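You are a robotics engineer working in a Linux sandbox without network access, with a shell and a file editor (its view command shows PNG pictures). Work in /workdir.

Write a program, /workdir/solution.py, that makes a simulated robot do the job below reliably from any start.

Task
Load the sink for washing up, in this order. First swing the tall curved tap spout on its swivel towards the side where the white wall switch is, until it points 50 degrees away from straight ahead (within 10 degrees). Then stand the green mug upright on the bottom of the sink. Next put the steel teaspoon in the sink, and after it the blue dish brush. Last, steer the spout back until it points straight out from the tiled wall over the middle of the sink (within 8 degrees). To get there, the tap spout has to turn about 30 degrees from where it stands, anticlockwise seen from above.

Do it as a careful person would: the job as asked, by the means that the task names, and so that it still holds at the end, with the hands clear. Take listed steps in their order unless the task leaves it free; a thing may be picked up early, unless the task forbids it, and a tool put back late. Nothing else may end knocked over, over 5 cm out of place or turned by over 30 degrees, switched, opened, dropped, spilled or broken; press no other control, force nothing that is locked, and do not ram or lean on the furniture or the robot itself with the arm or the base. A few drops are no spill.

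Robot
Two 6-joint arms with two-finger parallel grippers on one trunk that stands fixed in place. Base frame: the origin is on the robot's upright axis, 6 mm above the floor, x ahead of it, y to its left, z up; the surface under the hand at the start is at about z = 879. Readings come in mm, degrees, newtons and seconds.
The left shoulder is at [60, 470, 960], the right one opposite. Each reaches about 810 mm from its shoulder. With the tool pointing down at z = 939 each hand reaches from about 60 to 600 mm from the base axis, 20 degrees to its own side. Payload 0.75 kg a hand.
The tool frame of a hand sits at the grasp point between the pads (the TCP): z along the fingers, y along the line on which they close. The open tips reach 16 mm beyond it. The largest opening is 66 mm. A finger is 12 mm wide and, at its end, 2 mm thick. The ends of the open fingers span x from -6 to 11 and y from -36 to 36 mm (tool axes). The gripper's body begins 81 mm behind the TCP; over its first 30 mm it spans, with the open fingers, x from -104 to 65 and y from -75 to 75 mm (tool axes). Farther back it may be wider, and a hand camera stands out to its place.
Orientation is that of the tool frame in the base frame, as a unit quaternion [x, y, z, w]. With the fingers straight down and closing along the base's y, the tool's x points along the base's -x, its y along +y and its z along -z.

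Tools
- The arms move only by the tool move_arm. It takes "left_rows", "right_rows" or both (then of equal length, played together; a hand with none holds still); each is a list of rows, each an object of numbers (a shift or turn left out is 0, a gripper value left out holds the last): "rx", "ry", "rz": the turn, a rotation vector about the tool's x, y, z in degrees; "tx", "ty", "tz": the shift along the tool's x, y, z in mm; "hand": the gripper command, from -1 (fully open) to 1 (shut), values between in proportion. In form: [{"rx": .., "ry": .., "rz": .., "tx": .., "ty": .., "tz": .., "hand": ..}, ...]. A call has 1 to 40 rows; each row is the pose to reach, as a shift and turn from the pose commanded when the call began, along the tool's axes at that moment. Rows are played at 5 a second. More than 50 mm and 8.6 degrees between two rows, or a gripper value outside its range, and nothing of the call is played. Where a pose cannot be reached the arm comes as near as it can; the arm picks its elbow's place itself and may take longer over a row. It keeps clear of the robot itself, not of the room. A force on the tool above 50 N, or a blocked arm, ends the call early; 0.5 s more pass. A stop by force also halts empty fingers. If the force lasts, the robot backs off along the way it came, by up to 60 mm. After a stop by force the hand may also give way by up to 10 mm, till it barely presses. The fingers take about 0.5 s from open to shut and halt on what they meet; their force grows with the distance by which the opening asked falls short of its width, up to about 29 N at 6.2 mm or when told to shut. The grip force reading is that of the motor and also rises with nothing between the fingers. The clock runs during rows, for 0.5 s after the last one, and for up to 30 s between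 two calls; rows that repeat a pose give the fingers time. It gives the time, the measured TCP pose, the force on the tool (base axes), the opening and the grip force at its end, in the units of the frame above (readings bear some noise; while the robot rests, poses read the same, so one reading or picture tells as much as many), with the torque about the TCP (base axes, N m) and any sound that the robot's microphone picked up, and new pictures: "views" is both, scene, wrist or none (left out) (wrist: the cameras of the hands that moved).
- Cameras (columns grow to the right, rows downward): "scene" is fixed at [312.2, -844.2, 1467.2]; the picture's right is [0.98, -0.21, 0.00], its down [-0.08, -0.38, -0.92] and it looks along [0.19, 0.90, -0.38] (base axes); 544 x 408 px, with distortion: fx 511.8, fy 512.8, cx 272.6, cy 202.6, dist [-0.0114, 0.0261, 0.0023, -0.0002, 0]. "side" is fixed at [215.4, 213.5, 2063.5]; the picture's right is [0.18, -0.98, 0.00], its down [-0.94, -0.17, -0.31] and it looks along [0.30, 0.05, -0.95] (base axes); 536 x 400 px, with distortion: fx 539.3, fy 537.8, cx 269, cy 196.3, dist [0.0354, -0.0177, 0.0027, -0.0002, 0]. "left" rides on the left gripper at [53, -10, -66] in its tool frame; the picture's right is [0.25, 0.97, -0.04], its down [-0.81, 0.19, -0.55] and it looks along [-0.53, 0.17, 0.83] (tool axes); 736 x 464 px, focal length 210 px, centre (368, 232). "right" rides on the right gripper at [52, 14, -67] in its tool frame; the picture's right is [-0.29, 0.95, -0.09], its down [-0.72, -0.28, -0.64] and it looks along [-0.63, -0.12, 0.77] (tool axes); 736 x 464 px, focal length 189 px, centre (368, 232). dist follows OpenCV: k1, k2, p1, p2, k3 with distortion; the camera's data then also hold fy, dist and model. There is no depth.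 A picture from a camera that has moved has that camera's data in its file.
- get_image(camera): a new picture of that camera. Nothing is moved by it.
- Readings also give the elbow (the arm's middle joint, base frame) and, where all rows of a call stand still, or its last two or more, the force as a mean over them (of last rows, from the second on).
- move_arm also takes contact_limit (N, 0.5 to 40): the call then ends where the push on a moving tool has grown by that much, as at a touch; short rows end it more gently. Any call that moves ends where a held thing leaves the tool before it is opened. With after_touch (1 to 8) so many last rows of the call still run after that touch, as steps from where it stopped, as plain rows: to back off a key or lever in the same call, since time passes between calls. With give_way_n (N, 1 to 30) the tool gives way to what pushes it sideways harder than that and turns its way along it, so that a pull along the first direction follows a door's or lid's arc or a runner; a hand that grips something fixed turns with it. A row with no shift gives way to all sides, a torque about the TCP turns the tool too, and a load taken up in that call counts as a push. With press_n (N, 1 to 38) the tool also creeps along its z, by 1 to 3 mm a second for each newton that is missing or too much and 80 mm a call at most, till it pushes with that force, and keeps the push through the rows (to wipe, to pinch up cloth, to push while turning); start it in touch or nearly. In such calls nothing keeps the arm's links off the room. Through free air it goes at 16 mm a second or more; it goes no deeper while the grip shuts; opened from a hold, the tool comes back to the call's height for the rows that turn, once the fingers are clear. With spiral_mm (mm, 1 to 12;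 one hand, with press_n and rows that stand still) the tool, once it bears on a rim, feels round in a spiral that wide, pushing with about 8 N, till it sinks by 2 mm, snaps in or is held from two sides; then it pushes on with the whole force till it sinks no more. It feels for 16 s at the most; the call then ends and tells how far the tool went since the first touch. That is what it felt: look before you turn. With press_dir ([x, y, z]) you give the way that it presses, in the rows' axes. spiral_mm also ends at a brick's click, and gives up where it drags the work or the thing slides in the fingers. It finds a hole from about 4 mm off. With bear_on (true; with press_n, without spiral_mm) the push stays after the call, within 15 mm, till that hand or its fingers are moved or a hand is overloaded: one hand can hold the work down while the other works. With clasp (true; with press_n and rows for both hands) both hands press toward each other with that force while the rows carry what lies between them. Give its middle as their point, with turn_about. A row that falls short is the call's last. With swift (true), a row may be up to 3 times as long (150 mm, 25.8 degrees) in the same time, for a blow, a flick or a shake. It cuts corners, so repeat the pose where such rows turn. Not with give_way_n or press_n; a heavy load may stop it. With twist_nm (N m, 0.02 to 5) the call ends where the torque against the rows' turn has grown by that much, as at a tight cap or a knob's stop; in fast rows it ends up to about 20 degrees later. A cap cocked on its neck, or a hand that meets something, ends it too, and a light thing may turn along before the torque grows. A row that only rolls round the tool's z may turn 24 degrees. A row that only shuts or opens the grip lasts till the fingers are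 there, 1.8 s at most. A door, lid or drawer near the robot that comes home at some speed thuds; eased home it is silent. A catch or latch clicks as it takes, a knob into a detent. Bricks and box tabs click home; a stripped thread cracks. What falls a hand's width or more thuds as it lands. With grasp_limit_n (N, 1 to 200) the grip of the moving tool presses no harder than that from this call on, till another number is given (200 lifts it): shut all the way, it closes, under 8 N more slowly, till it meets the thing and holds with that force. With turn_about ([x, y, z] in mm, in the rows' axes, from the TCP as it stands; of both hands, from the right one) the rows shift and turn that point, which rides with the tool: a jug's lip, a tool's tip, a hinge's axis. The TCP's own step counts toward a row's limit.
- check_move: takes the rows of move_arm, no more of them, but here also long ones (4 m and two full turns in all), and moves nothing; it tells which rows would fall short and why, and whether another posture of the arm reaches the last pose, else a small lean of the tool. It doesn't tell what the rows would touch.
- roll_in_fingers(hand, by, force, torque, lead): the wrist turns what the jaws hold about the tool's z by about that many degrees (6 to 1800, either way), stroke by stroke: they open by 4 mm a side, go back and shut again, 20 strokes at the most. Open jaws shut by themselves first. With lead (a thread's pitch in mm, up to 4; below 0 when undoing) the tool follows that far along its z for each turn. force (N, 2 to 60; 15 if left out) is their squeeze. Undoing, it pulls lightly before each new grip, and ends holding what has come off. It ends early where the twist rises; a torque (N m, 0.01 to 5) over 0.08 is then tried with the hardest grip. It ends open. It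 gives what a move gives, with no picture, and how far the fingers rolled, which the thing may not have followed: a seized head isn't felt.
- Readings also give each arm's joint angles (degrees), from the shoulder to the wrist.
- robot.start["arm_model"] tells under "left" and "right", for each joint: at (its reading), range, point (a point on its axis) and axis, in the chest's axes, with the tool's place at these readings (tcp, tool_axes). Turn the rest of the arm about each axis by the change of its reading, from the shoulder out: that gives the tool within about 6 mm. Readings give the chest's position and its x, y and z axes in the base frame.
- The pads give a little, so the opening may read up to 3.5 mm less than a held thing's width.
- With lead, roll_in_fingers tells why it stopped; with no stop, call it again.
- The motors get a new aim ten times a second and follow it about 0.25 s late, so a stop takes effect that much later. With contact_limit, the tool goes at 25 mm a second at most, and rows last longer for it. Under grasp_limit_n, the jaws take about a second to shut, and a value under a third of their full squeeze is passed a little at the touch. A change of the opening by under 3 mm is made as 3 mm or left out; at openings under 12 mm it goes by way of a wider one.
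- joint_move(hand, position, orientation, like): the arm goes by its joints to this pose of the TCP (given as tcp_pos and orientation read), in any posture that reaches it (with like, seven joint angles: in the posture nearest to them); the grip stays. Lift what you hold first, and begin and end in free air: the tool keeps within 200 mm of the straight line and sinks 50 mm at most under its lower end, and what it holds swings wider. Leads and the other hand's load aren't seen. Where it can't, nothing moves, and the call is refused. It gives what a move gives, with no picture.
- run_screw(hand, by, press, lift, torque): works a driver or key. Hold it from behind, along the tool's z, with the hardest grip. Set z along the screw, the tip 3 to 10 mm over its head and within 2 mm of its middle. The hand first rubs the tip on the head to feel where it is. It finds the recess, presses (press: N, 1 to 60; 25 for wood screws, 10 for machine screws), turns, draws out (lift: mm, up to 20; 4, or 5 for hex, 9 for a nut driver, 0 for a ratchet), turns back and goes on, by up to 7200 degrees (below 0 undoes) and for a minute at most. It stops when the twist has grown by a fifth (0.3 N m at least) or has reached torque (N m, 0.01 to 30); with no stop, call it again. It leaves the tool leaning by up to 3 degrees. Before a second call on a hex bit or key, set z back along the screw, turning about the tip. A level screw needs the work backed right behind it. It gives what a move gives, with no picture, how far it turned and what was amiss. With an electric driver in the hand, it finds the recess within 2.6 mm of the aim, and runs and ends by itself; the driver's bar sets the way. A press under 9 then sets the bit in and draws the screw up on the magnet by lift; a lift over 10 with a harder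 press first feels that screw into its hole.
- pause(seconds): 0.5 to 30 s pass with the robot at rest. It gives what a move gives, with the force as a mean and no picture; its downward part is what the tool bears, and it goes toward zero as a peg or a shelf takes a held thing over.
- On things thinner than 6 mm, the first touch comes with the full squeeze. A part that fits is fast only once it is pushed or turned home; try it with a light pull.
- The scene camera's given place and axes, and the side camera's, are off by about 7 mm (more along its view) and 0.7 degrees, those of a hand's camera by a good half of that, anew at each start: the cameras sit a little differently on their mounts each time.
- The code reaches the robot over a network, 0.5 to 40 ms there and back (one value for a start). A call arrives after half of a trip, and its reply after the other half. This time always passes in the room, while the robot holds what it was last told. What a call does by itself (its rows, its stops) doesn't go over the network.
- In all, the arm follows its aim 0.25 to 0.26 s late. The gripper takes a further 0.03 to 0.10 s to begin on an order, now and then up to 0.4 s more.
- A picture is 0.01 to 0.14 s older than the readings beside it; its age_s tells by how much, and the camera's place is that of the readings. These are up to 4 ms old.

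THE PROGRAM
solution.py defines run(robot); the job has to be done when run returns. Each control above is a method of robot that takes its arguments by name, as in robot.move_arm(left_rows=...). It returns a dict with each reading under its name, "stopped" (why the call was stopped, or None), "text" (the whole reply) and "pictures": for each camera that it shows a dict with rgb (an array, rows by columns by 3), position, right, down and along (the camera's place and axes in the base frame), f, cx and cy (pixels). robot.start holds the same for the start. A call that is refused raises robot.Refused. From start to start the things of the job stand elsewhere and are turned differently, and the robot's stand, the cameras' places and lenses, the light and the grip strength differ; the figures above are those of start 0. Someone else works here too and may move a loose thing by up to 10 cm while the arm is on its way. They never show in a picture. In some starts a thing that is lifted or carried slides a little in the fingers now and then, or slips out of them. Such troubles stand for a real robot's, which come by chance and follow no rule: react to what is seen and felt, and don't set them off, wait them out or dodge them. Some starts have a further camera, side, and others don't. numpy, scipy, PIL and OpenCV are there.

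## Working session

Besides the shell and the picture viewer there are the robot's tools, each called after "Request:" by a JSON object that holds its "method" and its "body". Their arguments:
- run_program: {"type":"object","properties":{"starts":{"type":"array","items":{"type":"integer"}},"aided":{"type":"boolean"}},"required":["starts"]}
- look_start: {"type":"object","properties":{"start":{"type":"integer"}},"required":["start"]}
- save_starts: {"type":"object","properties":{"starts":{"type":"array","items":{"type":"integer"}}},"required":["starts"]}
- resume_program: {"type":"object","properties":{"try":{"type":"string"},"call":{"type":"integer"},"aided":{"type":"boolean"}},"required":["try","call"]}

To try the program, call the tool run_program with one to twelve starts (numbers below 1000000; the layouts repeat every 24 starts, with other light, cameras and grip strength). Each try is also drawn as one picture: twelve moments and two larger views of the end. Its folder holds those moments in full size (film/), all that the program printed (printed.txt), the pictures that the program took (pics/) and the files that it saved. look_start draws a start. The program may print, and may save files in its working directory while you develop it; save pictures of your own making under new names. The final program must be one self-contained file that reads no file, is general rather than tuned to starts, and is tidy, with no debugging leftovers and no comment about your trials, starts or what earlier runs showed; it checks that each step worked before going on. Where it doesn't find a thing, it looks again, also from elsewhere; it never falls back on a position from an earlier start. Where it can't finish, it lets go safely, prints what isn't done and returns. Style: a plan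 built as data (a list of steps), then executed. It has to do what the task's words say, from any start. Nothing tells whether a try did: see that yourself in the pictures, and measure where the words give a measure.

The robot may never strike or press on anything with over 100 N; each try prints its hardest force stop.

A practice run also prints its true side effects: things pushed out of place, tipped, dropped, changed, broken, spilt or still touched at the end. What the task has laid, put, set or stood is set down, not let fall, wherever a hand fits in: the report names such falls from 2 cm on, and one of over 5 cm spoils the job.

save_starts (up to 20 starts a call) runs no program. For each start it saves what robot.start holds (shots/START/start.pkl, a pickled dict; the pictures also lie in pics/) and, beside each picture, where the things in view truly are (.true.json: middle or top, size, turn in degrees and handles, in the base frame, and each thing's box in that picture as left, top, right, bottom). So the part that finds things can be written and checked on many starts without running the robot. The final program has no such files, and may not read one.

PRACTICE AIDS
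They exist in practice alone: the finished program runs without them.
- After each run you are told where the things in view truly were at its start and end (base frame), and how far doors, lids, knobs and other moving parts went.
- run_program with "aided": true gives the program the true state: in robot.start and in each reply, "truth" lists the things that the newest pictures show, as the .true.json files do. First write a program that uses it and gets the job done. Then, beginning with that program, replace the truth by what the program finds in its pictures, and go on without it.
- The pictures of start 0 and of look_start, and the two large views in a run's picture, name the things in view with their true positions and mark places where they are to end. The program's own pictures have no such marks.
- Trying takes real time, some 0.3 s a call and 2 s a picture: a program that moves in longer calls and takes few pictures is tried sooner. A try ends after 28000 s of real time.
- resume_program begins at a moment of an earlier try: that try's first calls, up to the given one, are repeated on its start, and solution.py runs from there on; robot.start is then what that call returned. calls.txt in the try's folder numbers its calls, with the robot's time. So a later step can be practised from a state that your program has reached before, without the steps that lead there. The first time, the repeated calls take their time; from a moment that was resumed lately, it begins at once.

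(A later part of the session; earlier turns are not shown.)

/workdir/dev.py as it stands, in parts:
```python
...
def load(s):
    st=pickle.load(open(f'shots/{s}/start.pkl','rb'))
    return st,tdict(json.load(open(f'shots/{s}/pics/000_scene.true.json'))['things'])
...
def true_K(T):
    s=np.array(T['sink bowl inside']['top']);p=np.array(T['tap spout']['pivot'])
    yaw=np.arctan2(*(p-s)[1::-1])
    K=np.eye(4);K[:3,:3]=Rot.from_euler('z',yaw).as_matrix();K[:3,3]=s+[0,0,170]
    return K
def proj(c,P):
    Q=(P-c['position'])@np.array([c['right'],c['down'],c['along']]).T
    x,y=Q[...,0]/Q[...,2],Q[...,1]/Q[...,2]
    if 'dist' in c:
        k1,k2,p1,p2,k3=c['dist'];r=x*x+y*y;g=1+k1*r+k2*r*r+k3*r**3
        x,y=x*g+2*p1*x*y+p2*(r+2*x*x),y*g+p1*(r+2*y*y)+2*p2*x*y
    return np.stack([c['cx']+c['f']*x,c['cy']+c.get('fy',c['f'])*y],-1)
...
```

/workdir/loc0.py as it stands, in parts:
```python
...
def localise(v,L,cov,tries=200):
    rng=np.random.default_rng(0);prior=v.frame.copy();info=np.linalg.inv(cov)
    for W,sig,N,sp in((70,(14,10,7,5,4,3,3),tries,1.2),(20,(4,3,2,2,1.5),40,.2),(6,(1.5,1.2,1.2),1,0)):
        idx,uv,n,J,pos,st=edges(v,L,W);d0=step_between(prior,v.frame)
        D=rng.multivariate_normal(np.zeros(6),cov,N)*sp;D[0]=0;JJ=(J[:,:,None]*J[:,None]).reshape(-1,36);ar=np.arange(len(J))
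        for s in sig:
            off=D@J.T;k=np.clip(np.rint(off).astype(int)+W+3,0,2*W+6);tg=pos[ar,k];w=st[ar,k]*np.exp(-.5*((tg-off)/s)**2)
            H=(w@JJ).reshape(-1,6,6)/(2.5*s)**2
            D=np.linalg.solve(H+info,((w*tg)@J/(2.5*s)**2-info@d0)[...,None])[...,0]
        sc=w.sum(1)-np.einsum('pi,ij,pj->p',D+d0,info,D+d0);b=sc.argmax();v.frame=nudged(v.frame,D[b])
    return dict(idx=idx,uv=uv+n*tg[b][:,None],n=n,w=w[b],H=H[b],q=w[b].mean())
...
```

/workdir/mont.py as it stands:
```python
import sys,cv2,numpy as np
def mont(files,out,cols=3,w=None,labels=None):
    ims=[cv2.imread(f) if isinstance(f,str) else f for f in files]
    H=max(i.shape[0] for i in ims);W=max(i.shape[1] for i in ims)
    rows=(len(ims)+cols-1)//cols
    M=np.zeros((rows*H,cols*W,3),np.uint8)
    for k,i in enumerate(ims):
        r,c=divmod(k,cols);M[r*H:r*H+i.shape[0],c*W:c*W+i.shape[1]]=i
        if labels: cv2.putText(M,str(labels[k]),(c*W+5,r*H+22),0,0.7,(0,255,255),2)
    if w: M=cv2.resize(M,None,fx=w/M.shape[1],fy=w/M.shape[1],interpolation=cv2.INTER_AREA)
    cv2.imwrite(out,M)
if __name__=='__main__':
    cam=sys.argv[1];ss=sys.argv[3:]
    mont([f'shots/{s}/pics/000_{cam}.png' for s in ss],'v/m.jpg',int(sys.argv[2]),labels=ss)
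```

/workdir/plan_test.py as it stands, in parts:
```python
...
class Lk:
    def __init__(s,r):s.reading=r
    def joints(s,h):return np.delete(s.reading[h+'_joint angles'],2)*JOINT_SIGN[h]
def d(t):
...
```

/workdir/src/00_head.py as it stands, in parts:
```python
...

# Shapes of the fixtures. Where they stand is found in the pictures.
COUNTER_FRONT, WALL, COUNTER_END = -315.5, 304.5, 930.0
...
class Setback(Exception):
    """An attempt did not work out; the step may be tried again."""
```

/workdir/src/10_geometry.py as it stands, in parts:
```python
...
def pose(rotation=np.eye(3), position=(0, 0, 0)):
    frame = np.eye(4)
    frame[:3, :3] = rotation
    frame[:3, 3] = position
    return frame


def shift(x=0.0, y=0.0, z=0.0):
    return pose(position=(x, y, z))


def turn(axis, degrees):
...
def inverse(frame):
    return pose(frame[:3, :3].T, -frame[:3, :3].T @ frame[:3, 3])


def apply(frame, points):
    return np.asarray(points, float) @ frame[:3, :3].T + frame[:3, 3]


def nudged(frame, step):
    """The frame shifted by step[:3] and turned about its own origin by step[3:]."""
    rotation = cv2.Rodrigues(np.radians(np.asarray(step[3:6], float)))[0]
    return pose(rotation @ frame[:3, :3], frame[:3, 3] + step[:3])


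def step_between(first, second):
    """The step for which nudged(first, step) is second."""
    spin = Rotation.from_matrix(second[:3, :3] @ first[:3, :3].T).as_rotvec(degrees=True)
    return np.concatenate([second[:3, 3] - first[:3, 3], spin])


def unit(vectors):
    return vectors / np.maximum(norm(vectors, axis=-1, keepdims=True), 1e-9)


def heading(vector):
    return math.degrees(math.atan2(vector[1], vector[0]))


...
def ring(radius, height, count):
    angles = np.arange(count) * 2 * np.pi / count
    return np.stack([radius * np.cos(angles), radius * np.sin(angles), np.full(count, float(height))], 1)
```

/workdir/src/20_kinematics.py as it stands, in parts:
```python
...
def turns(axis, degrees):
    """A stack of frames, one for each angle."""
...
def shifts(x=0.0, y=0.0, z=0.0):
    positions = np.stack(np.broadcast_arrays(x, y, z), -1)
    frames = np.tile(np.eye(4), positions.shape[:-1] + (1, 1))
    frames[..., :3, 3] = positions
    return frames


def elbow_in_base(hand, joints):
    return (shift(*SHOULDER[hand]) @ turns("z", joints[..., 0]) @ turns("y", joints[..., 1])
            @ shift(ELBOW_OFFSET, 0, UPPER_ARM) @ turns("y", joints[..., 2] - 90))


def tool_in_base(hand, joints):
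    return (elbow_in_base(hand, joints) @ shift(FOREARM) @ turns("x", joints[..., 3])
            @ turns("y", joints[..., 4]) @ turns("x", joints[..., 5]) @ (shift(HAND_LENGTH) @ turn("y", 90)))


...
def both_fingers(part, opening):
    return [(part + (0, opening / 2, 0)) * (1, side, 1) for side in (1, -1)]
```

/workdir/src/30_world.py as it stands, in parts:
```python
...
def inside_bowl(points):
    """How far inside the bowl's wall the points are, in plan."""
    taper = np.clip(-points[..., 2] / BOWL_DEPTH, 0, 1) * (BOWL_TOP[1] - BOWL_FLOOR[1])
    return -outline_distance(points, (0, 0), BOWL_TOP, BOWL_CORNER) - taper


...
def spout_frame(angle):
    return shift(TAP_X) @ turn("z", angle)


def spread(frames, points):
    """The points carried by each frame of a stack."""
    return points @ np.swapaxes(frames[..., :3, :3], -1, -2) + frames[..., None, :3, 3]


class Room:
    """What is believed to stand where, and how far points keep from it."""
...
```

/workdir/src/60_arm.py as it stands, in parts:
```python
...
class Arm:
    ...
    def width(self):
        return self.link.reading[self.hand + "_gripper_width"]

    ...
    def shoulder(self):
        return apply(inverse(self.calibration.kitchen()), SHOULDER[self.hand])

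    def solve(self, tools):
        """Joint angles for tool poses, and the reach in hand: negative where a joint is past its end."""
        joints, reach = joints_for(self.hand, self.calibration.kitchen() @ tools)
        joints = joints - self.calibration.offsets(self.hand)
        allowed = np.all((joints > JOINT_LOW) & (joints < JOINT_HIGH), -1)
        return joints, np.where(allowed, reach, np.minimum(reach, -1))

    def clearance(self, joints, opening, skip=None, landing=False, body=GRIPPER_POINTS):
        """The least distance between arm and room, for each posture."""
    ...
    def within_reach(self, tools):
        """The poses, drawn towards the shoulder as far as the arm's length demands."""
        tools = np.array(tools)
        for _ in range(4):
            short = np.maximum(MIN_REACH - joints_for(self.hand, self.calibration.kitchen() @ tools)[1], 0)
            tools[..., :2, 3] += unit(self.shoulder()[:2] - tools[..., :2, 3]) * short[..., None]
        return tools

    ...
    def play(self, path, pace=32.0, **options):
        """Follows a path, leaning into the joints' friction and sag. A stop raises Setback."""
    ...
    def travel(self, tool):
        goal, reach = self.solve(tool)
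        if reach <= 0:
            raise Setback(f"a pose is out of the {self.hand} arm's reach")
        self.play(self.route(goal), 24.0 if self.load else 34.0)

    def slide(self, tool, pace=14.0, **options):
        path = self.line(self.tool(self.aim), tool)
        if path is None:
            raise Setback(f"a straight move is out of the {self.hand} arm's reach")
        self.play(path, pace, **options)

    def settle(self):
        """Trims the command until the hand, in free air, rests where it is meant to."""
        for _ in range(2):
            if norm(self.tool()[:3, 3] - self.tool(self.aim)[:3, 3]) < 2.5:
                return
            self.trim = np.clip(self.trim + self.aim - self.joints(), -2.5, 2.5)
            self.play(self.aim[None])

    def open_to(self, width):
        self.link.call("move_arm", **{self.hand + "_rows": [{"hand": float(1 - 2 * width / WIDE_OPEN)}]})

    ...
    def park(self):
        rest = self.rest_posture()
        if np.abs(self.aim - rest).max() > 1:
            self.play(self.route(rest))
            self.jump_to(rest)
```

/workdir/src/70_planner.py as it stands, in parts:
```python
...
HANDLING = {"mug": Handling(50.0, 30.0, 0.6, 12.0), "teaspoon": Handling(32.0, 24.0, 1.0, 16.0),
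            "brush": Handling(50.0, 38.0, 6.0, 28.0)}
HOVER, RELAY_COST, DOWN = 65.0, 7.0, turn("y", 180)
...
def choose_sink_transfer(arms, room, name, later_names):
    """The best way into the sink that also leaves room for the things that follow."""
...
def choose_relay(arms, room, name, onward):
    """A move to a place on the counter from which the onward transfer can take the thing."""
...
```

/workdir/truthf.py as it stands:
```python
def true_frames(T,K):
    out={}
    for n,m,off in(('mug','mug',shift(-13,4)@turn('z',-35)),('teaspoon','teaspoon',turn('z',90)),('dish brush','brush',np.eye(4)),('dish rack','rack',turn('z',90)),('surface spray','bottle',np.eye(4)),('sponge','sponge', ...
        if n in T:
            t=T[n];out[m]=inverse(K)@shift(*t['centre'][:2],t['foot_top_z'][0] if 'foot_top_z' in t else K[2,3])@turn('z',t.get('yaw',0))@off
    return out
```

```bash
cd /workdir; cat > src/40_camera.py <<'E'
# ---------------------------------------------------------------- cameras and their calibration

class Link:
    """The robot, and its newest readings."""

    def __init__(self, robot):
        self.robot, self.reading = robot, robot.start

    def call(self, control, **arguments):
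        try:
            self.reading = getattr(self.robot, control)(**arguments)
        except self.robot.Refused as refusal:
            raise Setback(f"{control} was refused: {refusal}") from None
        return self.reading

    def picture(self, camera):
        return self.robot.get_image(camera=camera)["pictures"][camera]

    def joints(self, hand):
        return np.delete(self.reading[hand + "_joint angles"], 2) * JOINT_SIGN[hand]


class View:
    """A picture, its camera's pose in the kitchen, and a mask of where the robot does not hide it."""

    def __init__(self, camera, picture, link):
        self.camera = camera
        self.colour = np.log(np.asarray(picture["rgb"], np.float32) + 12)
        self.focal = np.array([picture["f"], picture.get("fy", picture["f"])])
        self.centre = np.array([picture["cx"], picture["cy"]]) - 0.5
        self.lens = np.array(picture.get("dist", np.zeros(5)), float)
        axes = Rotation.from_matrix(np.array([picture["right"], picture["down"], picture["along"]]).T)
        self.stated = pose(axes.as_matrix(), picture["position"])
        self.joints = {hand: link.joints(hand) for hand in HANDS}
        self.frame = None
        self.quality = 0.0
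        self.unhidden = np.ones(self.colour.shape[:2], np.uint8)
        if camera in HANDS:
            self.stated = inverse(tool_in_base(camera, self.joints[camera])) @ self.stated
            opening = link.reading[camera + "_gripper_width"]
            for part in both_fingers(FINGER_BLADE, opening) + both_fingers(FINGER_ROOT, opening):
                self.hide(part, self.stated, 11)

    def project(self, points, frame=None):
        """Pixels and depths of points; what is behind the camera lands far outside the picture."""
        local = apply(inverse(self.frame if frame is None else frame), points)
        depth = local[..., 2]
        x, y = local[..., 0] / np.maximum(depth, 1), local[..., 1] / np.maximum(depth, 1)
        if self.lens.any():
            k1, k2, p1, p2, k3 = self.lens
            r2 = np.minimum(x * x + y * y, 1)
            gain = 1 + r2 * (k1 + r2 * (k2 + r2 * k3))
            x, y = (x * gain + 2 * p1 * x * y + p2 * (r2 + 2 * x * x),
                    y * gain + 2 * p2 * x * y + p1 * (r2 + 2 * y * y))
        pixels = np.clip(np.stack([x, y], -1) * self.focal + self.centre, -4000, 4000)
        return np.where(depth[..., None] > 1, pixels, -4000), depth

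    def hide(self, corners, frame=None, border=1):
        pixels, depth = self.project(corners, frame)
        if (depth > 1).sum() > 2:
            hull = cv2.convexHull(pixels[depth > 1].astype(np.int32))
            cv2.fillConvexPoly(self.unhidden, hull, 0)
            cv2.polylines(self.unhidden, [hull], True, 0, border)

    def sees(self, points, pixels):
        """Which points are in the picture, and hidden neither by the robot nor by the bowl's rim."""
        eye = self.frame[:3, 3]
        at_rim = points + (eye - points) * (points[..., 2:] / np.minimum(points[..., 2:] - eye[2], -1))
        over_rim = (points[..., 2] > -6) | (eye[2] < 0) | (inside_bowl(at_rim) > 2)
        return over_rim & (sampled(self.unhidden, pixels, cv2.INTER_NEAREST) > 0)


def sampled(image, pixels, mode=cv2.INTER_LINEAR):
    count = pixels.size // 2
    table = np.resize(pixels.astype(np.float32), (count // 1024 + 1, 1024, 2))
    values = cv2.remap(image, table, None, mode).reshape((-1,) + image.shape[2:])
    return values[:count].reshape(pixels.shape[:-1] + image.shape[2:])


ANY_STEP, BRIGHTER, DARK_LINE = 0, 1, 2


def edge_line(start, end, kind=ANY_STEP, bright_side=(0, 0, 0), pitch=10):
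    """Rows of point, direction, the side that is brighter, and the kind of edge."""
    start, end = np.array(start, float), np.array(end, float)
    return [[*point, *unit(end - start), *bright_side, kind]
            for point in np.linspace(start, end, int(norm(end - start) / pitch) + 1)]


def edge_ring(centre, radius, count=24):
    return [[*(centre + radius * spoke), -spoke[1], spoke[0], 0, 0, 0, 0, ANY_STEP] for spoke in ring(1, 0, count)]


def fixture_edges():
    rows = edge_line((COUNTER_FRONT, -1100, 0), (COUNTER_FRONT, 900, 0), BRIGHTER, (1, 0, 0))
    rows += edge_line((WALL, -500, 0), (WALL, 900, 0), BRIGHTER, (0, 0, 1))
    for x, half, z in ((RIM_FRONT, 245, 0), (RIM_BACK, 245, 0), (-BOWL_TOP[0], 180, -3), (BOWL_TOP[0], 180, -3)):
        rows += edge_line((x, -half, z), (x, half, z))
    for side in (1, -1):
        rows += edge_line((-200, side * RIM_SIDE, 0), (265, side * RIM_SIDE, 0))
        rows += edge_line((-135, side * BOWL_TOP[1], -3), (135, side * BOWL_TOP[1], -3))
    for course, kind, bright in ((1, DARK_LINE, 0), (2, DARK_LINE, 0), (3, DARK_LINE, 0), (4, BRIGHTER, -1), (5, BRIGHTER, 1)):
        rows += edge_line((WALL, -1100, course * TILE_HEIGHT), (WALL, 900, course * TILE_HEIGHT), kind, (0, 0, bright), 20)
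    for course in range(4):
        for column in range(-6, 6):
            y, z = TILE_JOINT + TILE_WIDTH * (column + course % 2 / 2), course * TILE_HEIGHT
            rows += edge_line((WALL, y, z + 18), (WALL, y, z + 60), DARK_LINE, pitch=20)
    return np.array(rows + edge_ring(np.array([DRAIN_X, 0, -BOWL_DEPTH - 4]), DRAIN_RADIUS))


FIXTURE_EDGES = fixture_edges()


def edge_candidates(view, edges, span):
    """Searches across each visible model edge. For every pixel offset, gives the nearest edge and its weight."""
    pixels, depth = view.project(edges[:, :3])
    seen = np.flatnonzero((depth > 30) & view.sees(edges[:, :3], pixels))
    seen = seen[np.unique(np.c_[pixels[seen] // 7, edges[seen, 3:6].round()], axis=0, return_index=True)[1]]
    edges, pixels = edges[seen], pixels[seen]
    points, kind = edges[:, :3], edges[:, 9:]
    along = unit(view.project(points + edges[:, 3:6])[0] - pixels)
    across = along[:, ::-1] * (1, -1)
    across[((view.project(points + edges[:, 6:9])[0] - pixels) * across).sum(1) < 0] *= -1
    offsets = np.arange(-span, span + 1)
    patch = (pixels[:, None, None] + across[:, None, None] * offsets[:, None, None]
             + along[:, None, None] * np.linspace(-3, 3, 5)[:, None])
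    profile = sampled(view.colour, patch).mean(2)
    usable = ndimage.minimum_filter1d(sampled(view.unhidden, patch, cv2.INTER_NEAREST).min(2), 7, axis=1, mode="constant")
    slope, grey = ndimage.correlate1d(profile, [-0.5, -0.7, 0, 0.7, 0.5], axis=1), profile.mean(2)
    groove = np.minimum(np.roll(grey, 2, 1), np.roll(grey, -2, 1)) - grey
    response = usable * np.select([kind == ANY_STEP, kind == BRIGHTER],
                                  [norm(slope, axis=2) / 0.2, slope[..., 0] / 0.15], groove / 0.03)
    before, after = np.roll(response, 1, 1), np.roll(response, -1, 1)
    peak = ((response > before) & (response >= after) & (response > 0.5)
            & (response > 0.6 * ndimage.maximum_filter1d(response, 7, axis=1)))
    place = offsets + np.where(peak, 0.5 * (before - after) / np.minimum(before + after - 2 * response, -1e-6), 0)
    weight = peak * response ** 2 / (1 + response ** 2) * np.where(kind == DARK_LINE, 0.5, 1)
    nearest = ndimage.distance_transform_edt(~peak, (1e4, 1), return_distances=False, return_indices=True)[1]
    return points, across, np.take_along_axis(place, nearest, 1), np.take_along_axis(weight, nearest, 1)


def match_fixtures(view, spread_of_pose):
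    """Moves view.frame until the fixtures' edges fall on the picture's. Gives a score and the information gained."""
    random = np.random.default_rng(0)
    expected, prior = view.frame, np.linalg.inv(spread_of_pose)
    for span, blurs, tries, scatter in ((70, (14, 10, 7, 5, 4, 3, 3), 160, 1.2), (22, (4, 3, 2, 2, 1.5), 30, 0.2),
                                        (9, (1.5, 1.2, 1.2), 1, 0)):
        points, across, places, weights = edge_candidates(view, FIXTURE_EDGES, span)
        if len(points) < 20:
            view.frame, view.quality = expected, 0.0
            return 0.0, np.zeros((6, 6))
        pixels, rows = view.project(points)[0], np.arange(len(points))
        slopes = np.stack([((view.project(points, nudged(view.frame, step / 10))[0] - pixels) * across).sum(1) * 10
                           for step in np.eye(6)], 1)
        squares = (slopes[:, :, None] * slopes[:, None]).reshape(-1, 36)
        so_far = step_between(expected, view.frame)
        steps = random.multivariate_normal(np.zeros(6), spread_of_pose, tries) * scatter
        steps[0] = 0
        for blur in blurs:
            moved = steps @ slopes.T
            column = np.clip(np.rint(moved).astype(int) + span, 0, 2 * span)
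            goal = places[rows, column]
            weight = weights[rows, column] * np.exp(-0.5 * ((goal - moved) / blur) ** 2)
            information = (weight @ squares).reshape(-1, 6, 6) / (2.5 * blur) ** 2
            pull = (weight * goal) @ slopes / (2.5 * blur) ** 2 - prior @ so_far
            steps = np.linalg.solve(information + prior, pull[..., None])[..., 0]
        scores = (weight - 0.15).sum(1) - np.einsum("pi,ij,pj->p", steps + so_far, prior, steps + so_far)
        best = scores.argmax()
        view.frame, view.quality = nudged(view.frame, steps[best]), weight[best].mean()
    return scores[best], information[best]


class Calibration:
    """A Kalman filter over the kitchen's place, the joints' offsets and the cameras' mounting errors."""

    SLOTS = {"left": slice(4, 16), "right": slice(16, 28), "scene": slice(28, 34), "side": slice(34, 40)}
    KITCHEN_SPREAD = [70, 45, 12, 6]
    ARM_SPREAD = [0.8, 0.8, 1.2, 2.5, 2, 2] + [3.5] * 3 + [0.35] * 3
    FIXED_SPREAD = [6] * 3 + [0.45] * 3
    PLAY = np.diag([1.5, 1.5, 1.5, 0.3, 0.3, 0.3]) ** 2

    def __init__(self, guess):
        self.state = np.concatenate([guess, np.zeros(37)])
        self.spread = np.diag(self.KITCHEN_SPREAD + self.ARM_SPREAD * 2 + self.FIXED_SPREAD * 2) ** 2.0

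    def kitchen(self):
        return shift(*self.state[:3]) @ turn("z", self.state[3])

    def offsets(self, hand):
        return self.state[self.SLOTS[hand]][:6]

    def tool(self, hand, joints):
        return inverse(self.kitchen()) @ tool_in_base(hand, joints + self.offsets(hand))

    def elbow(self, hand, joints):
        return inverse(self.kitchen()) @ elbow_in_base(hand, joints + self.offsets(hand))

    def camera(self, view):
        mounted = nudged(view.stated, self.state[self.SLOTS[view.camera]][-6:])
        if view.camera in HANDS:
            return self.tool(view.camera, view.joints[view.camera]) @ mounted
        return inverse(self.kitchen()) @ mounted

    def absorb(self, view):
        """Places the view in the kitchen and learns from it. Gives how well the fixtures matched."""
        state, expected = self.state, self.camera(view)
        slopes = np.zeros((6, len(state)))
        for i in np.r_[0:4, self.SLOTS[view.camera]]:
            self.state = state + 0.01 * (np.arange(len(state)) == i)
            slopes[:, i] = step_between(expected, self.camera(view)) * 100
        self.state, view.frame = state, expected
        pose_spread = slopes @ self.spread @ slopes.T + self.PLAY
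        score, information = match_fixtures(view, pose_spread)
        if score < 8:
            view.frame = expected
            return 0.0
        prior = np.linalg.inv(pose_spread)
        gain = self.spread @ slopes.T @ prior
        self.state = state + gain @ step_between(expected, view.frame)
        self.spread = self.spread - gain @ (pose_spread - np.linalg.inv(information + prior)) @ gain.T
        self.spread = (self.spread + self.spread.T) / 2
        return score


def find_kitchen(views):
    """Tries places all along the robot's front and keeps the one on which the pictures agree best."""
    seeds = []
    for view in views:
        if view.camera not in HANDS:
            trials = [Calibration((590, y, 884)) for y in range(-490, 561, 70)]
            scores = [trial.absorb(view) for trial in trials]
            seeds += [(trials[i], scores[i], view) for i in np.argsort(scores)[-4:]]
    totals = [score + sum(trial.absorb(view) for view in views if view is not first) for trial, score, first in seeds]
    return seeds[int(np.argmax(totals))][0]


E
cat > cal_test.py <<'E'
from dev import *
import time,sys,types
for f in('00_head','10_geometry','20_kinematics','30_world','40_camera'):exec(open(f'src/{f}.py').read())
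for s in map(int,sys.argv[1:]):
    st,T=load(s);K=true_K(T);link=Link(types.SimpleNamespace(start=st));o=''
    for cams in(('side','scene','left','right'),('scene','left','right')):
        t0=time.time();V=[View(c,st['pictures'][c],link) for c in cams if c in st['pictures']];cal=find_kitchen(V);sc=[round(cal.absorb(v)) for v in V]
        o+=f"{step_between(K,cal.kitchen())[[0,1,2,5]]} {sc} {time.time()-t0:.0f}s | "
    print(s,o)
E
export OMP_NUM_THREADS=1; (python3 cal_test.py $(seq 0 19) > o1.txt 2>&1 & python3 cal_test.py $(seq 20 39) > o2.txt 2>&1; wait); cat o1.txt o2.txt
```

```text
0 [2.7 5.1 1.4 0.3] [264, 187, 189, 137] 3s | [0.9 7.5 3.1 0.6] [185, 188, 138] 1s | 
1 [-4.  -8.1  5.1 -0.5] [141, 217, 45, 225] 3s | [ -4.6 -15.3   8.1  -0.6] [202, 45, 225] 1s | 
2 [-3.8  0.6 -2.4 -0.1] [287, 212, 89, 134] 3s | [-3.3 -0.2 -5.1 -0.1] [213, 87, 135] 1s | 
3 [-2.5 -0.6 -0.2 -0.2] [220, 175, 201, 93] 2s | [-3.7  3.3 -1.4 -0.1] [175, 201, 97] 1s | 
4 [-1.2  5.7  5.9  0. ] [213, 220, 59, 233] 3s | [-0.9  6.7  4.6  0. ] [220, 58, 233] 1s | 
5 [-2.1 -1.7 -0.9 -0.2] [257, 190, 109, 169] 3s | [-2.8 -1.9  0.3 -0.2] [184, 110, 168] 1s | 
6 [ 1.7  1.2  0.8 -0.3] [126, 226, 119, 164] 3s | [ 2.2 -0.  -0.4 -0.4] [221, 118, 163] 1s | 
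7 [2.3 1.1 2.  0.2] [230, 224, 79, 176] 3s | [2.1 0.6 1.7 0.2] [224, 79, 178] 1s | 
8 [-1.8  0.4 -5.5 -0.1] [220, 207, 70, 193] 3s | [-3.1  1.3 -3.4 -0.1] [207, 70, 193] 1s | 
9 [-4.1 -1.3  2.8 -0.3] [222, 242, 87, 212] 3s | [-5.6 -4.3  4.  -0.4] [239, 91, 213] 1s | 
10 [-0.6  1.3  2.1 -0.4] [264, 236, 90, 180] 3s | [-1.6  1.2  2.4 -0.4] [237, 90, 180] 1s | 
11 [ 0.1  2.6 -1.4  0.3] [225, 196, 98, 152] 3s | [-1.7  4.4  0.2  0.5] [194, 99, 149] 1s | 
12 [-0.3  4.3 -0.7  0.1] [236, 222, 87, 215] 3s | [ 0.8  2.3 -1.7 -0.1] [179, 86, 215] 1s | 
13 [-1.2  2.1  1.6  0.4] [254, 268, 96, 212] 3s | [-2.6  2.4  2.7  0.5] [268, 95, 212] 1s | 
14 [-6.  -2.1 -2.   0.1] [230, 283, 218, 80] 3s | [-9.5 -2.  -2.7  0.1] [279, 208, 79] 1s | 
15 [-1.3 -1.9  2.1 -0.2] [226, 255, 82, 200] 3s | [-2.6 -2.5  3.2 -0.1] [255, 83, 200] 1s | 
16 [ 0.   0.9 -3.2 -0.1] [254, 308, 186, 81] 3s | [-0.4  0.4 -1.2 -0.1] [307, 185, 81] 1s | 
17 [ 1.3 -4.8  2.7 -0.3] [166, 181, 119, 177] 3s | [ 2.3 -6.3  4.4 -0.3] [180, 117, 176] 1s | 
18 [-3.2  3.6 -2.2  0.1] [271, 189, 198, 104] 3s | [-4.2  5.   0.3  0. ] [188, 199, 104] 1s | 
19 [-1.7 -1.9 -5.   0.2] [293, 187, 112, 145] 3s | [-1.7 -5.  -2.7  0. ] [185, 109, 144] 1s | 
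20 [-0.1  2.3  3.9 -0.1] [141, 146, 83, 239] 3s | [-1.6  2.2  1.7 -0.2] [141, 81, 238] 1s | 
21 [-3.3  2.   4.8 -0.3] [286, 224, 108, 152] 3s | [-5.3  2.5  5.3 -0.4] [225, 108, 153] 1s | 
22 [ 5.   1.3 -0.7 -0.1] [211, 207, 35, 218] 3s | [2.9 1.  1.2 0. ] [205, 35, 217] 1s | 
23 [-6.4  3.4  2.  -0.3] [171, 278, 69, 212] 3s | [-7.8  1.5  3.2 -0.4] [266, 70, 210] 1s | 
24 [1.2 5.3 4.9 0.2] [230, 152, 207, 94] 2s | [1.5 3.1 6.5 0.3] [150, 207, 93] 1s | 
25 [-5.2 -4.9  4.2 -0.4] [196, 228, 47, 215] 3s | [-6.  -7.8  3.2 -0.6] [230, 44, 215] 1s | 
26 [-2.8 -2.3 -0.9 -0.3] [281, 196, 95, 118] 3s | [-2.6 -2.7 -2.9 -0.2] [195, 96, 117] 1s | 
27 [-4.   2.1  0.5  0. ] [97, 133, 165, 95] 3s | [-6.5 -5.9 -0.7  0.1] [126, 164, 92] 1s | 
28 [-4.3  1.9  3.4  0.3] [275, 235, 81, 229] 3s | [-5.6  2.6  1.6  0.4] [235, 81, 229] 1s | 
29 [-5.7  0.6  1.6  0.1] [176, 228, 98, 208] 3s | [-5.4  0.9  3.5  0.1] [224, 98, 208] 1s | 
30 [-1.7  2.   1.4 -0.3] [235, 216, 96, 140] 3s | [-1.4  0.4 -0.7 -0.5] [212, 96, 139] 1s | 
31 [-2.  -2.9  3.3 -0.1] [166, 244, 89, 164] 3s | [-3.7 -3.5  6.9  0. ] [242, 89, 168] 1s | 
32 [-4.2  2.7 -0.7  0.3] [123, 181, 72, 203] 3s | [-7.7  3.3 -5.6  0.5] [181, 70, 203] 1s | 
33 [ 2.   1.7 -0.3 -0.2] [210, 289, 85, 188] 3s | [-1.2  0.3  0.4 -0.2] [281, 90, 186] 1s | 
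34 [-2.9  2.   3.9  0.1] [260, 230, 100, 221] 3s | [-4.1 -3.2  3.7  0.2] [231, 100, 225] 1s | 
35 [ 1.  -1.2  0.6 -0.2] [209, 196, 113, 123] 3s | [ 2.8 -0.8 -0.6 -0.3] [196, 111, 122] 1s | 
36 [-0.6  3.9  1.1 -0.1] [189, 218, 70, 192] 3s | [-1.1  4.9  4.4 -0. ] [216, 73, 192] 1s | 
37 [-0.1  2.   2.3  0. ] [179, 225, 91, 203] 3s | [ 1.2  2.2  0.5 -0. ] [227, 91, 203] 1s | 
38 [-4.9  2.3  2.1  0.1] [261, 242, 198, 72] 3s | [-3.4  0.8  1.7 -0. ] [241, 197, 71] 1s | 
39 [-4.  -2.9  3.5 -0.2] [183, 222, 95, 252] 3s | [-2.6 -8.9  4.6 -0.3] [224, 98, 251] 1s | 
```

```bash
cd /workdir; cat >> src/70_planner.py <<'E'
def viewpoint(arm, point, used=(), count=600):
    """A tool pose whose camera has a steep, close view of the point, unlike those used; and its cost."""
    random = np.random.default_rng(3)
    lean, swing, roll, distance = random.uniform((0, -40, -100, 200), (55, 40, 100, 480), (count, 4)).T
    facing = turns("z", heading(point - arm.shoulder()) + swing) @ turns("y", 180 - lean) @ turns("z", roll)
    tools = shift(*point) @ facing @ shifts(0.2 * distance - 50, 0, 68 - 0.98 * distance)
    joints, reach = arm.solve(tools)
    costs = (distance / 280) ** 2 + (lean / 45) ** 2 + (roll / 200) ** 2
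    for tool in used:
        costs += 3 * np.exp(-(norm(tools[:, :3, 3] - tool[:3, 3], axis=1) / 110) ** 2)
        costs += np.maximum(tools[:, :3, 0] @ tool[:3, 0], 0) ** 2
    able = (reach > 2 * MIN_REACH) & (tools[:, 2, 3] > 140)
    if able.any():
        able[able] = arm.clearance(joints[able], WIDE_OPEN) > 40
    costs[~able] = np.inf
    return tools[costs.argmin()], costs.min()


def spout_arc(grip, first, last):
    """The tool poses that carry a grip on the spout from one angle to another."""
    return shift(TAP_X) @ turns("z", np.linspace(first, last, int(abs(last - first) / 2) + 2)) @ grip


def choose_spout_grip(arms, first, last):
    """An arm, and a grip on the spout's hanging end that it can keep through the whole swing."""
    options = []
    for arm in arms:
        for askew in range(-70, 71, 10):
            for dip in (10, 20, 30):
                grip = shift(-SPOUT_REACH, 0, SPOUT_MOUTH + 36) @ turn("z", askew) @ turn("y", 90 + dip) @ shift(z=8)
                arc = spout_arc(grip, first, last)
                joints, reach = arm.solve(np.vstack([[arc[0] @ shift(z=-HOVER), arc[-1] @ shift(z=-HOVER)], arc]))
                if reach.min() > MIN_REACH and arm.clearance(joints, WIDE_OPEN, "spout").min() > 25:
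                    cost = ((askew / 30) ** 2 + (max(40 - reach.min(), 0) / 25) ** 2 + ((dip - 20) / 30) ** 2
                            + (np.abs(joints[:, 3]).max() / 80) ** 2 + (max(30 - joints[:, 4].min(), 0) / 12) ** 2)
                    options.append((cost, arm, grip))
    if not options:
        raise Setback("the spout is out of reach")
    return min(options, key=lambda option: option[0])[1:]


E
cat > src/80_aided.py <<'E'
exec(open('/workdir/truthf.py').read())
np.set_printoptions(precision=1,suppress=True,linewidth=200)
class Job:
    def __init__(self, robot):
        self.link, self.room = Link(robot), Room()
        views = [View(c, p, self.link) for c, p in robot.start["pictures"].items()]
        self.fixed = [v.camera for v in views if v.camera not in HANDS]
        self.calibration = find_kitchen(views)
        self.arms = [Arm(h, self.link, self.calibration, self.room) for h in HANDS]
        self.truth(True)
    def truth(self,first=False):
        T={t['name']:t for t in self.link.robot.truth if not(t['name']=='mug' and t['centre'][2]>1350)}
        s=np.array(T['sink bowl inside']['top']);p=np.array(T['tap spout']['pivot'])
        K=shift(*(s+[0,0,170]))@turn('z',heading(p-s));self.T=T
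        F=true_frames(T,K);F['spout']=spout_frame(T['tap spout']['now'])
        for a in self.arms:
            if a.load: F.pop(a.load.name)
        self.room.frames.update(F)
    def say(self,tag,arm,name=None):
        self.truth();t=self.T.get({'brush':'dish brush'}.get(name,name),{})
        print(f"{self.link.reading['t']:.0f} {tag} {arm.hand} tcp",arm.tool()[:3,3],'err',step_between(arm.tool(arm.aim),arm.tool()),'w',arm.width(),'F',self.link.reading[arm.hand+'_force'],t.get('now',''),t.get('tilt',''),t.get('foot_top_z',''))
    def look(self, *cameras):
        views = [View(c, self.link.picture(c), self.link) for c in cameras]
        for view in views: self.calibration.absorb(view)
        self.truth()
        return views
    def prepare(self):
        for arm in self.arms: arm.park()
        self.look(*self.fixed)
        for arm, spots in zip(self.arms, (((-120, 400, 0), (30, 430, 0)), ((-120, -400, 0),))):
            used=[]
            for spot in spots:
                used.append(viewpoint(arm, np.array(spot), used)[0]); arm.travel(used[-1]); self.look(arm.hand)
            arm.park()
    def swing(self, goal):
        angle = self.T['tap spout']['now']
        arm, grip = choose_spout_grip(self.arms, angle, goal)
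        arm.open_to(66)
        arm.travel(spout_frame(angle) @ grip @ shift(z=-HOVER)); arm.settle(); self.look(arm.hand); print(arm.aim)
        arm.slide(spout_frame(angle) @ grip); self.say('at',arm,'tap spout')
        arm.open_to(0); self.say('shut',arm,'tap spout')
        arm.play(arm.solve(spout_arc(grip, angle, goal))[0], 8); self.look(arm.hand); self.say('swung',arm,'tap spout')
        arm.open_to(66); self.say('open',arm,'tap spout')
        arm.slide(arm.tool(arm.aim) @ shift(z=-HOVER)); self.look(arm.hand,*self.fixed); self.say('back',arm,'tap spout')
        arm.park(); self.look(*self.fixed)
    def touch(self,arm,tool,name):
        arm.slide(shift(z=8)@tool,8); self.say('z+8',arm,name)
        for dz in(4,0,-4,-8):
            arm.slide(shift(z=dz)@tool,8); self.say(f'z{dz}',arm,name)
        arm.slide(shift(z=-3)@tool,8); self.say(f'z-3',arm,name)
    def load(self, name, later):
        for k in range(3):
            t = choose_sink_transfer(self.arms, self.room, name, later); direct = t.direct
            if not direct: t = choose_relay(self.arms, self.room, name, t)
            arm = t.arm; arm.open_to(66)
            arm.travel(arm.within_reach(self.room.frames[name] @ t.grasp @ shift(z=-HOVER))); arm.settle(); self.look(arm.hand); self.say('hover',arm,name)
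            arm.open_to(HANDLING[name].opening)
            g = self.room.frames[name] @ t.grasp
            if name == 'teaspoon': arm.slide(shift(z=20)@g); self.look(arm.hand); self.touch(arm,g,name)
            else: arm.slide(g,10); self.look(arm.hand); self.say('down',arm,name)
            arm.open_to(0); self.say('shut',arm,name)
            arm.load = Load(name, t.grasp, arm.width()); del self.room.frames[name]
            arm.slide(shift(z=25)@g,8); self.look(arm.hand); self.say('lift',arm,name)
            p = t.target @ t.grasp
            arm.travel(shift(z=25)@p); self.say('over',arm,name); arm.settle(); self.look(arm.hand); self.say('over',arm,name)
            self.touch(arm,p,name); self.look(arm.hand)
            arm.open_to(HANDLING[name].release); arm.load=None; self.look(arm.hand); self.say('open',arm,name)
            arm.slide(shift(z=55)@p,10); arm.trim*=0; arm.open_to(66); self.look(arm.hand); self.say('up',arm,name);print('  placed',step_between(t.target,self.room.frames[name]))
            arm.park(); self.look(*self.fixed)
            if direct: break
def run(robot):
    job = Job(robot); job.prepare(); job.swing(50)
    job.load('mug',['teaspoon','brush']); job.load('teaspoon',['brush']); job.load('brush',[]); job.swing(0)
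E
cat > src/99_log.py <<'E'

_run = run
class _Rec:
    def __init__(s, robot):
        s.r, s.start, s.Refused, s.log = robot, robot.start, robot.Refused, [('start', {}, robot.start)]
        s.truth = robot.start.get('truth')
    def __getattr__(s, n):
        def f(**k):
            r = getattr(s.r, n)(**k); s.log.append((n, k, r)); s.truth = r.get('truth') or s.truth
            for line in r['text'].split('\n'):
                if n!='get_image' and not line.startswith(('t:','left','right','chest')): print('   >>', len(s.log)-1, line[:220])
            return r
        return f
def run(robot):
    import pickle
    rec = _Rec(robot)
    try: _run(rec)
    finally: pickle.dump(rec.log, open('log.pkl', 'wb'))
E
cat src/{00,10,20,30,40,60,70,80,99}_*.py > solution.py; df -h . | tail -1
```

```text
/dev/vda        252G  2.2G   79G   3% /
```

Request:
{"method": "run_program", "body": {"starts": [2], "aided": true}}

```text
start 2: the program crashed; ended at 169 s after 123 calls; force stops 0; side effects: none; picture: runs/005_start2/film.png
truly, at the start (base frame, mm): tap spout middle [698.0, 28.0, 1152.0], turned to 20.0 degrees (shut 0.0, open 60.0); mug middle [354.0, 398.0, 926.0], turned 85.0 degrees; sink bowl inside top [536.0, 53.0, 710.0], turned -89.0 degrees; teaspoon middle [538.0, 441.0, 883.0], turned -156.0 degrees; dish brush middle [410.0, -333.0, 899.0], turned -24.0 degrees; sponge middle [324.0, 545.0, 896.0]; dish rack middle [506.0, -671.0, 942.0], turned -89.0 degrees
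truly, at the end (base frame, mm): tap spout middle [721.0, -4.0, 1152.0], turned to 49.7 degrees (shut 0.0, open 60.0); mug middle [626.0, 187.0, 756.0], turned 4.0 degrees; sink bowl inside top [536.0, 53.0, 710.0], turned -89.0 degrees; teaspoon middle [476.0, 123.0, 713.0], turned 32.0 degrees; dish brush middle [543.0, -39.0, 729.0], turned 10.0 degrees; sponge middle [324.0, 545.0, 896.0]; dish rack middle [506.0, -671.0, 942.0], turned -89.0 degrees
truly, parts that move: tap spout turns from 0 (shut) to 60 (open) degrees: 20 at the start, 20 to 49.7 on the way, 49.7 at the end; tap lever turns from 0 (shut) to 40 (open) degrees: 0 at the start, 0 to 0 on the way, 0 at the end; surface spray trigger turns from 0 (shut) to 20 (open) degrees: -0 at the start, -0 to -0 on the way, -0 at the end
7.1   22.4] err [ 0.3  0.   0.5  0.2  0.1 -0. ] w 49.9 F [1.2, 1.8, 6.9]  0 [880.0, 919.0]
141 shut right tcp [-150.  -377.2   21.8] err [ 0.2 -0.  -0.2  0.3  0.2 -0.3] w 20.9 F [-1.7, -1.5, 4.5]  0 [880.0, 919.0]
143 lift right tcp [-149.9 -377.7   46.5] err [ 0.2 -0.6 -0.5  0.  -0.   0.2] w 20.9 F [2.0, 0.7, -11.7]  1 [904.0, 944.0]
149 over right tcp [ -19.7  -97.3 -122.2] err [-2.4  1.4  0.6 -0.   0.4  0.1] w 20.7 F [-11.0, -11.0, 5.3]  1 [736.0, 779.0]
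150 over right tcp [ -17.3 -100.  -124.2] err [ 0.1 -1.2 -1.4 -0.3  0.2 -0.4] w 20.7 F [-17.7, -17.8, 4.2]  1 [734.0, 777.0]
152 z+8 right tcp [ -15.2  -97.6 -137. ] err [ 2.1  1.1  2.8  0.3 -0.4 -0.2] w 20.7 F [-18.9, -17.6, 5.2]  0 [723.0, 763.0]
153 z4 right tcp [ -15.1  -97.5 -141.1] err [ 2.2  1.3  2.8  0.3 -0.4 -0.2] w 20.7 F [-18.7, -19.6, 5.3]  0 [719.0, 759.0]
154 z0 right tcp [ -14.3  -96.6 -143.9] err [ 3.   2.1  4.   0.5 -0.6 -0.1] w 20.7 F [-10.7, -9.1, 5.0]  1 [717.0, 757.0]
155 z-4 right tcp [ -14.7  -96.8 -147.4] err [ 2.7  1.9  4.5  0.6 -0.6 -0.1] w 20.7 F [-14.5, -13.6, 5.2]  1 [713.0, 753.0]
156 z-8 right tcp [ -14.3  -96.5 -150.5] err [ 3.   2.2  5.4  0.6 -0.6 -0.1] w 20.7 F [-13.6, -12.5, 6.2]  1 [710.0, 749.0]
158 z-3 right tcp [ -15.7  -97.8 -151.4] err [ 1.7  0.9 -0.5  0.2 -0.3  0.1] w 20.7 F [20.6, 20.0, -8.5]  0 [710.0, 749.0]
158 open right tcp [ -16.9  -99.  -152.6] err [ 0.4 -0.3 -1.7  0.  -0.  -0.3] w 37.5 F [20.2, 19.6, -8.2]  0 [710.0, 749.0]
162 up right tcp [-15.2 -99.5 -94.9] err [ 1.3 -0.9 -2.9 -0.1 -0.1  0.4] w 65.5 F [24.3, 24.1, -7.5]  0 [710.0, 749.0]
  placed [ 3.3  1.9  0.   0.   0.  -0.2]
Traceback (most recent call last):
  File "solution.py", line 973, in run
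    try: _run(rec)
         ~~~~^^^^^
  File "solution.py", line 956, in run
    job.load('mug',['teaspoon','brush']); job.load('teaspoon',['brush']); job.load('brush',[]); job.swing(0)
                                                                                                ~~~~~~~~~^^^
  File "solution.py", line 920, in swing
    arm, grip = choose_spout_grip(self.arms, angle, goal)
                ~~~~~~~~~~~~~~~~~^^^^^^^^^^^^^^^^^^^^^^^^
  File "solution.py", line 880, in choose_spout_grip
    raise Setback("the spout is out of reach")
<run_path>.Setback: the spout is out of reach
```

```bash
cd /workdir; head -42 runs/005_start2/printed.txt | sed 's/  */ /g; s/\[ /[/g'; cat > showlog.py <<'E'
from dev import *
import sys
log=pickle.load(open(f'runs/{sys.argv[1]}/log.pkl','rb'))
sel=[(i,c,p) for i,(n,k,r) in enumerate(log) for c,p in r.get('pictures',{}).items()]
if len(sys.argv)==2: print([(i,c) for i,c,p in sel])
else:
    sel=[s for s in sel if eval(sys.argv[2],dict(i=s[0],c=s[1],w=s[1] in('left','right')))]
    mont([p['rgb'][...,::-1] for i,c,p in sel],'v/m.jpg',int(sys.argv[3]),w=int(sys.argv[4]) if len(sys.argv)>4 else None,labels=[f'{i}{c}' for i,c,p in sel])
E
python3 showlog.py 005_start2 'w and 0<i<108' 5 2200
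```

```text
[51.2 25.1 65.2 -55.9 34.7 60.8]
35 at right tcp [62.8 -61.5 235.2] err [-0.7 0.9 -0. 0. -0.2 0. ] w 66.0 F [-18.4, -21.2, -6.7] 20.0 
36 shut right tcp [63.4 -61.4 236.4] err [-0.1 1. 1.2 0.2 -0.3 -0.1] w 19.1 F [-7.0, -7.8, 0.5] 20.0 
40 swung right tcp [117.1 -139.3 236.4] err [-1.1 1.6 1.8 0.2 0. -0.4] w 19.1 F [-20.6, -8.0, -0.9] 49.6 
43 open right tcp [117.3 -139.7 235.1] err [-0.9 1.3 0.6 0.2 0.2 -0.2] w 66.0 F [1.5, 0.4, 0.1] 49.7 
44 back right tcp [80.8 -186.6 246.4] err [1.7 1.5 -10.1 -0.6 0.5 -0.1] w 66.0 F [22.4, 10.0, 4.3] 49.7 
56 hover left tcp [-171.7 296.6 139.4] err [-0.7 -1.6 -1.3 0. 0.3 -0.1] w 66.0 F [-10.4, 6.0, -4.6] 0 [880.0, 972.0]
59 down left tcp [-164.1 300.8 74.5] err [-0.1 0.1 -1.4 -0. 0.4 0.3] w 49.9 F [1.7, -1.5, 6.8] 0 [880.0, 972.0]
60 shut left tcp [-163.2 301.6 73.2] err [0.8 0.9 -2.7 0. 0.1 -0. ] w 4.4 F [-3.2, -0.3, 2.8] 0 [880.0, 972.0]
62 lift left tcp [-164.5 301.8 98.7] err [-0.6 1. -2.4 0.1 0.6 -0.2] w 4.1 F [1.6, -0.7, -12.1] 1 [903.0, 998.0]
69 over left tcp [45.6 116.3 -69.9] err [-1.6 -1.1 -0.9 -0.1 -0. -0.6] w 3.9 F [-25.1, 13.5, -0.2] 2 [723.0, 819.0]
69 over left tcp [45.7 116.1 -68.9] err [-1.6 -1.1 -0.9 -0.1 -0. -0.6] w 3.9 F [-25.1, 13.5, -0.2] 2 [723.0, 819.0]
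70 z+8 left tcp [46.1 116. -84.5] err [-1.2 -1.5 1.5 -0.2 -0.2 -0.5] w 3.7 F [5.9, -4.5, 5.0] 2 [709.0, 804.0]
71 z4 left tcp [47.1 115.5 -85.4] err [-0.2 -2. 4.6 -0.3 -0.5 -0.4] w 3.7 F [-8.3, 5.2, 6.1] 1 [709.0, 803.0]
72 z0 left tcp [48.6 114.6 -85.2] err [1.3 -2.8 8.8 -0.5 -0.9 -0.4] w 3.7 F [5.6, -3.5, 7.1] 1 [710.0, 803.0]
74 z-4 left tcp [49.2 114.3 -86.1] err [2. -3.2 11.9 -0.6 -1.1 -0.4] w 3.7 F [5.7, -3.3, 14.1] 1 [710.0, 803.0]
75 z-8 left tcp [50.1 113.8 -86. ] err [2.9 -3.7 16. -0.8 -1.4 -0.4] w 3.7 F [6.5, -2.9, 14.0] 1 [710.0, 803.0]
76 z-3 left tcp [48.4 114.7 -85.7] err [1.2 -2.7 11.3 -0.5 -0.8 -0.3] w 3.7 F [7.1, -3.8, 0.9] 1 [709.0, 803.0]
77 open left tcp [48.3 114.7 -85.9] err [1.2 -2.7 11.3 -0.5 -0.8 -0.3] w 29.7 F [-5.4, 2.9, -1.8] 0 [710.0, 802.0]
80 up left tcp [45.9 116. -41.6] err [-0.7 -1.1 -2.1 0.3 0.3 -0.1] w 65.8 F [3.9, -3.2, -5.8] 0 [710.0, 802.0]
 placed [-1.5 -2.5 0. 0. 0. 5.1]
92 hover left tcp [-2.5 407.6 81.9] err [-0.2 0.9 1.1 -0. -0.2 -0.1] w 65.8 F [-16.6, -0.7, -2.7] 0 [880.0, 887.0]
96 z+8 left tcp [1.9 396.5 25.6] err [-0.6 -1.3 1. -0. -0.1 -0.4] w 31.7 F [2.3, -0.5, 5.3] 0 [880.0, 887.0]
98 z4 left tcp [3.3 396.6 21.1] err [0.8 -1.2 0.5 0. -0.2 -0.4] w 31.7 F [3.2, 0.2, 6.5] 0 [880.0, 887.0]
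99 z0 left tcp [2.7 396.5 16.3] err [0.2 -1.3 -0.3 -0. -0.1 -0.3] w 31.7 F [3.0, 0.3, 5.9] 0 [880.0, 887.0]
100 z-4 left tcp [2.6 396.6 13.2] err [0.1 -1.2 0.7 0. -0.1 -0.3] w 31.7 F [2.7, 0.1, 6.0] 0 [880.0, 887.0]
101 z-8 left tcp [3.7 396.9 13.4] err [1.2 -0.9 4.8 -0.1 -0.4 -0.4] w 32.2 F [7.3, 0.8, 15.3] 0 [880.0, 887.0]
102 z-3 left tcp [3.5 396.8 14.7] err [1. -1. 1.1 0.1 -0.2 -0.3] w 31.7 F [-5.1, 0.7, -7.0] 0 [880.0, 887.0]
103 shut left tcp [3.7 396.8 15.2] err [1.2 -1. 1.6 0.1 -0.2 -0.4] w 7.4 F [6.4, 0.4, 0.9] 1 [880.0, 887.0]
105 lift left tcp [1.4 396.3 39.3] err [-1.1 -1.5 -2.3 -0.1 0.3 0. ] w 7.4 F [0.1, 0.2, -8.8] 1 [903.0, 911.0]
115 over left tcp [-59.5 65.2 -127.3] err [-2.1 -1.4 1.2 0.2 0.4 -0.1] w 7.4 F [-13.0, 11.6, 4.1] 1 [738.0, 745.0]
116 over left tcp [-56.9 65.1 -128.6] err [0.5 -1.5 -0.2 -0.1 -0.3 -0.1] w 7.4 F [-6.0, 3.9, 3.3] 0 [736.0, 744.0]
117 z+8 left tcp [-52.4 62.3 -140.2] err [4.9 -4.3 5.2 -1. -1.2 0. ] w 7.4 F [3.8, -3.7, 3.9] 2 [723.0, 734.0]
118 z4 left tcp [-52. 61.9 -143.3] err [5.4 -4.7 6.1 -1.2 -1.4 0. ] w 7.4 F [3.5, -3.3, 5.3] 2 [719.0, 731.0]
120 z0 left tcp [-52.5 62.3 -148.3] err [4.9 -4.3 5.1 -1.1 -1.3 -0. ] w 7.4 F [-0.1, -1.3, 4.0] 2 [715.0, 726.0]
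121 z-4 left tcp [-54.2 63.8 -154.6] err [3.2 -2.8 2.9 -0.8 -0.9 -0.1] w 7.4 F [-9.5, 8.4, 5.1] 1 [710.0, 720.0]
122 z-8 left tcp [-54.1 63.8 -156.1] err [3.2 -2.9 5.4 -0.8 -0.9 -0.1] w 7.4 F [-20.4, 17.4, 8.1] 0 [710.0, 717.0]
123 z-3 left tcp [-55.8 64.8 -155.4] err [1.6 -1.9 1.1 -0.5 -0.5 -0.1] w 7.4 F [22.3, -20.0, -5.9] 0 [710.0, 717.0]
124 open left tcp [-56.1 66. -156.2] err [1.3 -0.6 0.2 -0.2 -0.5 -0.1] w 24.4 F [18.4, -15.4, -6.8] 0 [710.0, 717.0]
127 up left tcp [-57.6 67.3 -103. ] err [-0.1 0.8 -4.4 0.2 -0. -0.2] w 66.0 F [11.9, -10.0, -7.0] 0 [710.0, 717.0]
 placed [4. -5.1 0. 0. 0. 0.5]
137 hover right tcp [-166.6 -373.7 83.8] err [-0.2 1.6 -1.4 0.1 0.2 -0.3] w 66.0 F [1.4, 0.8, 6.4] 0 [880.0, 919.0]
```

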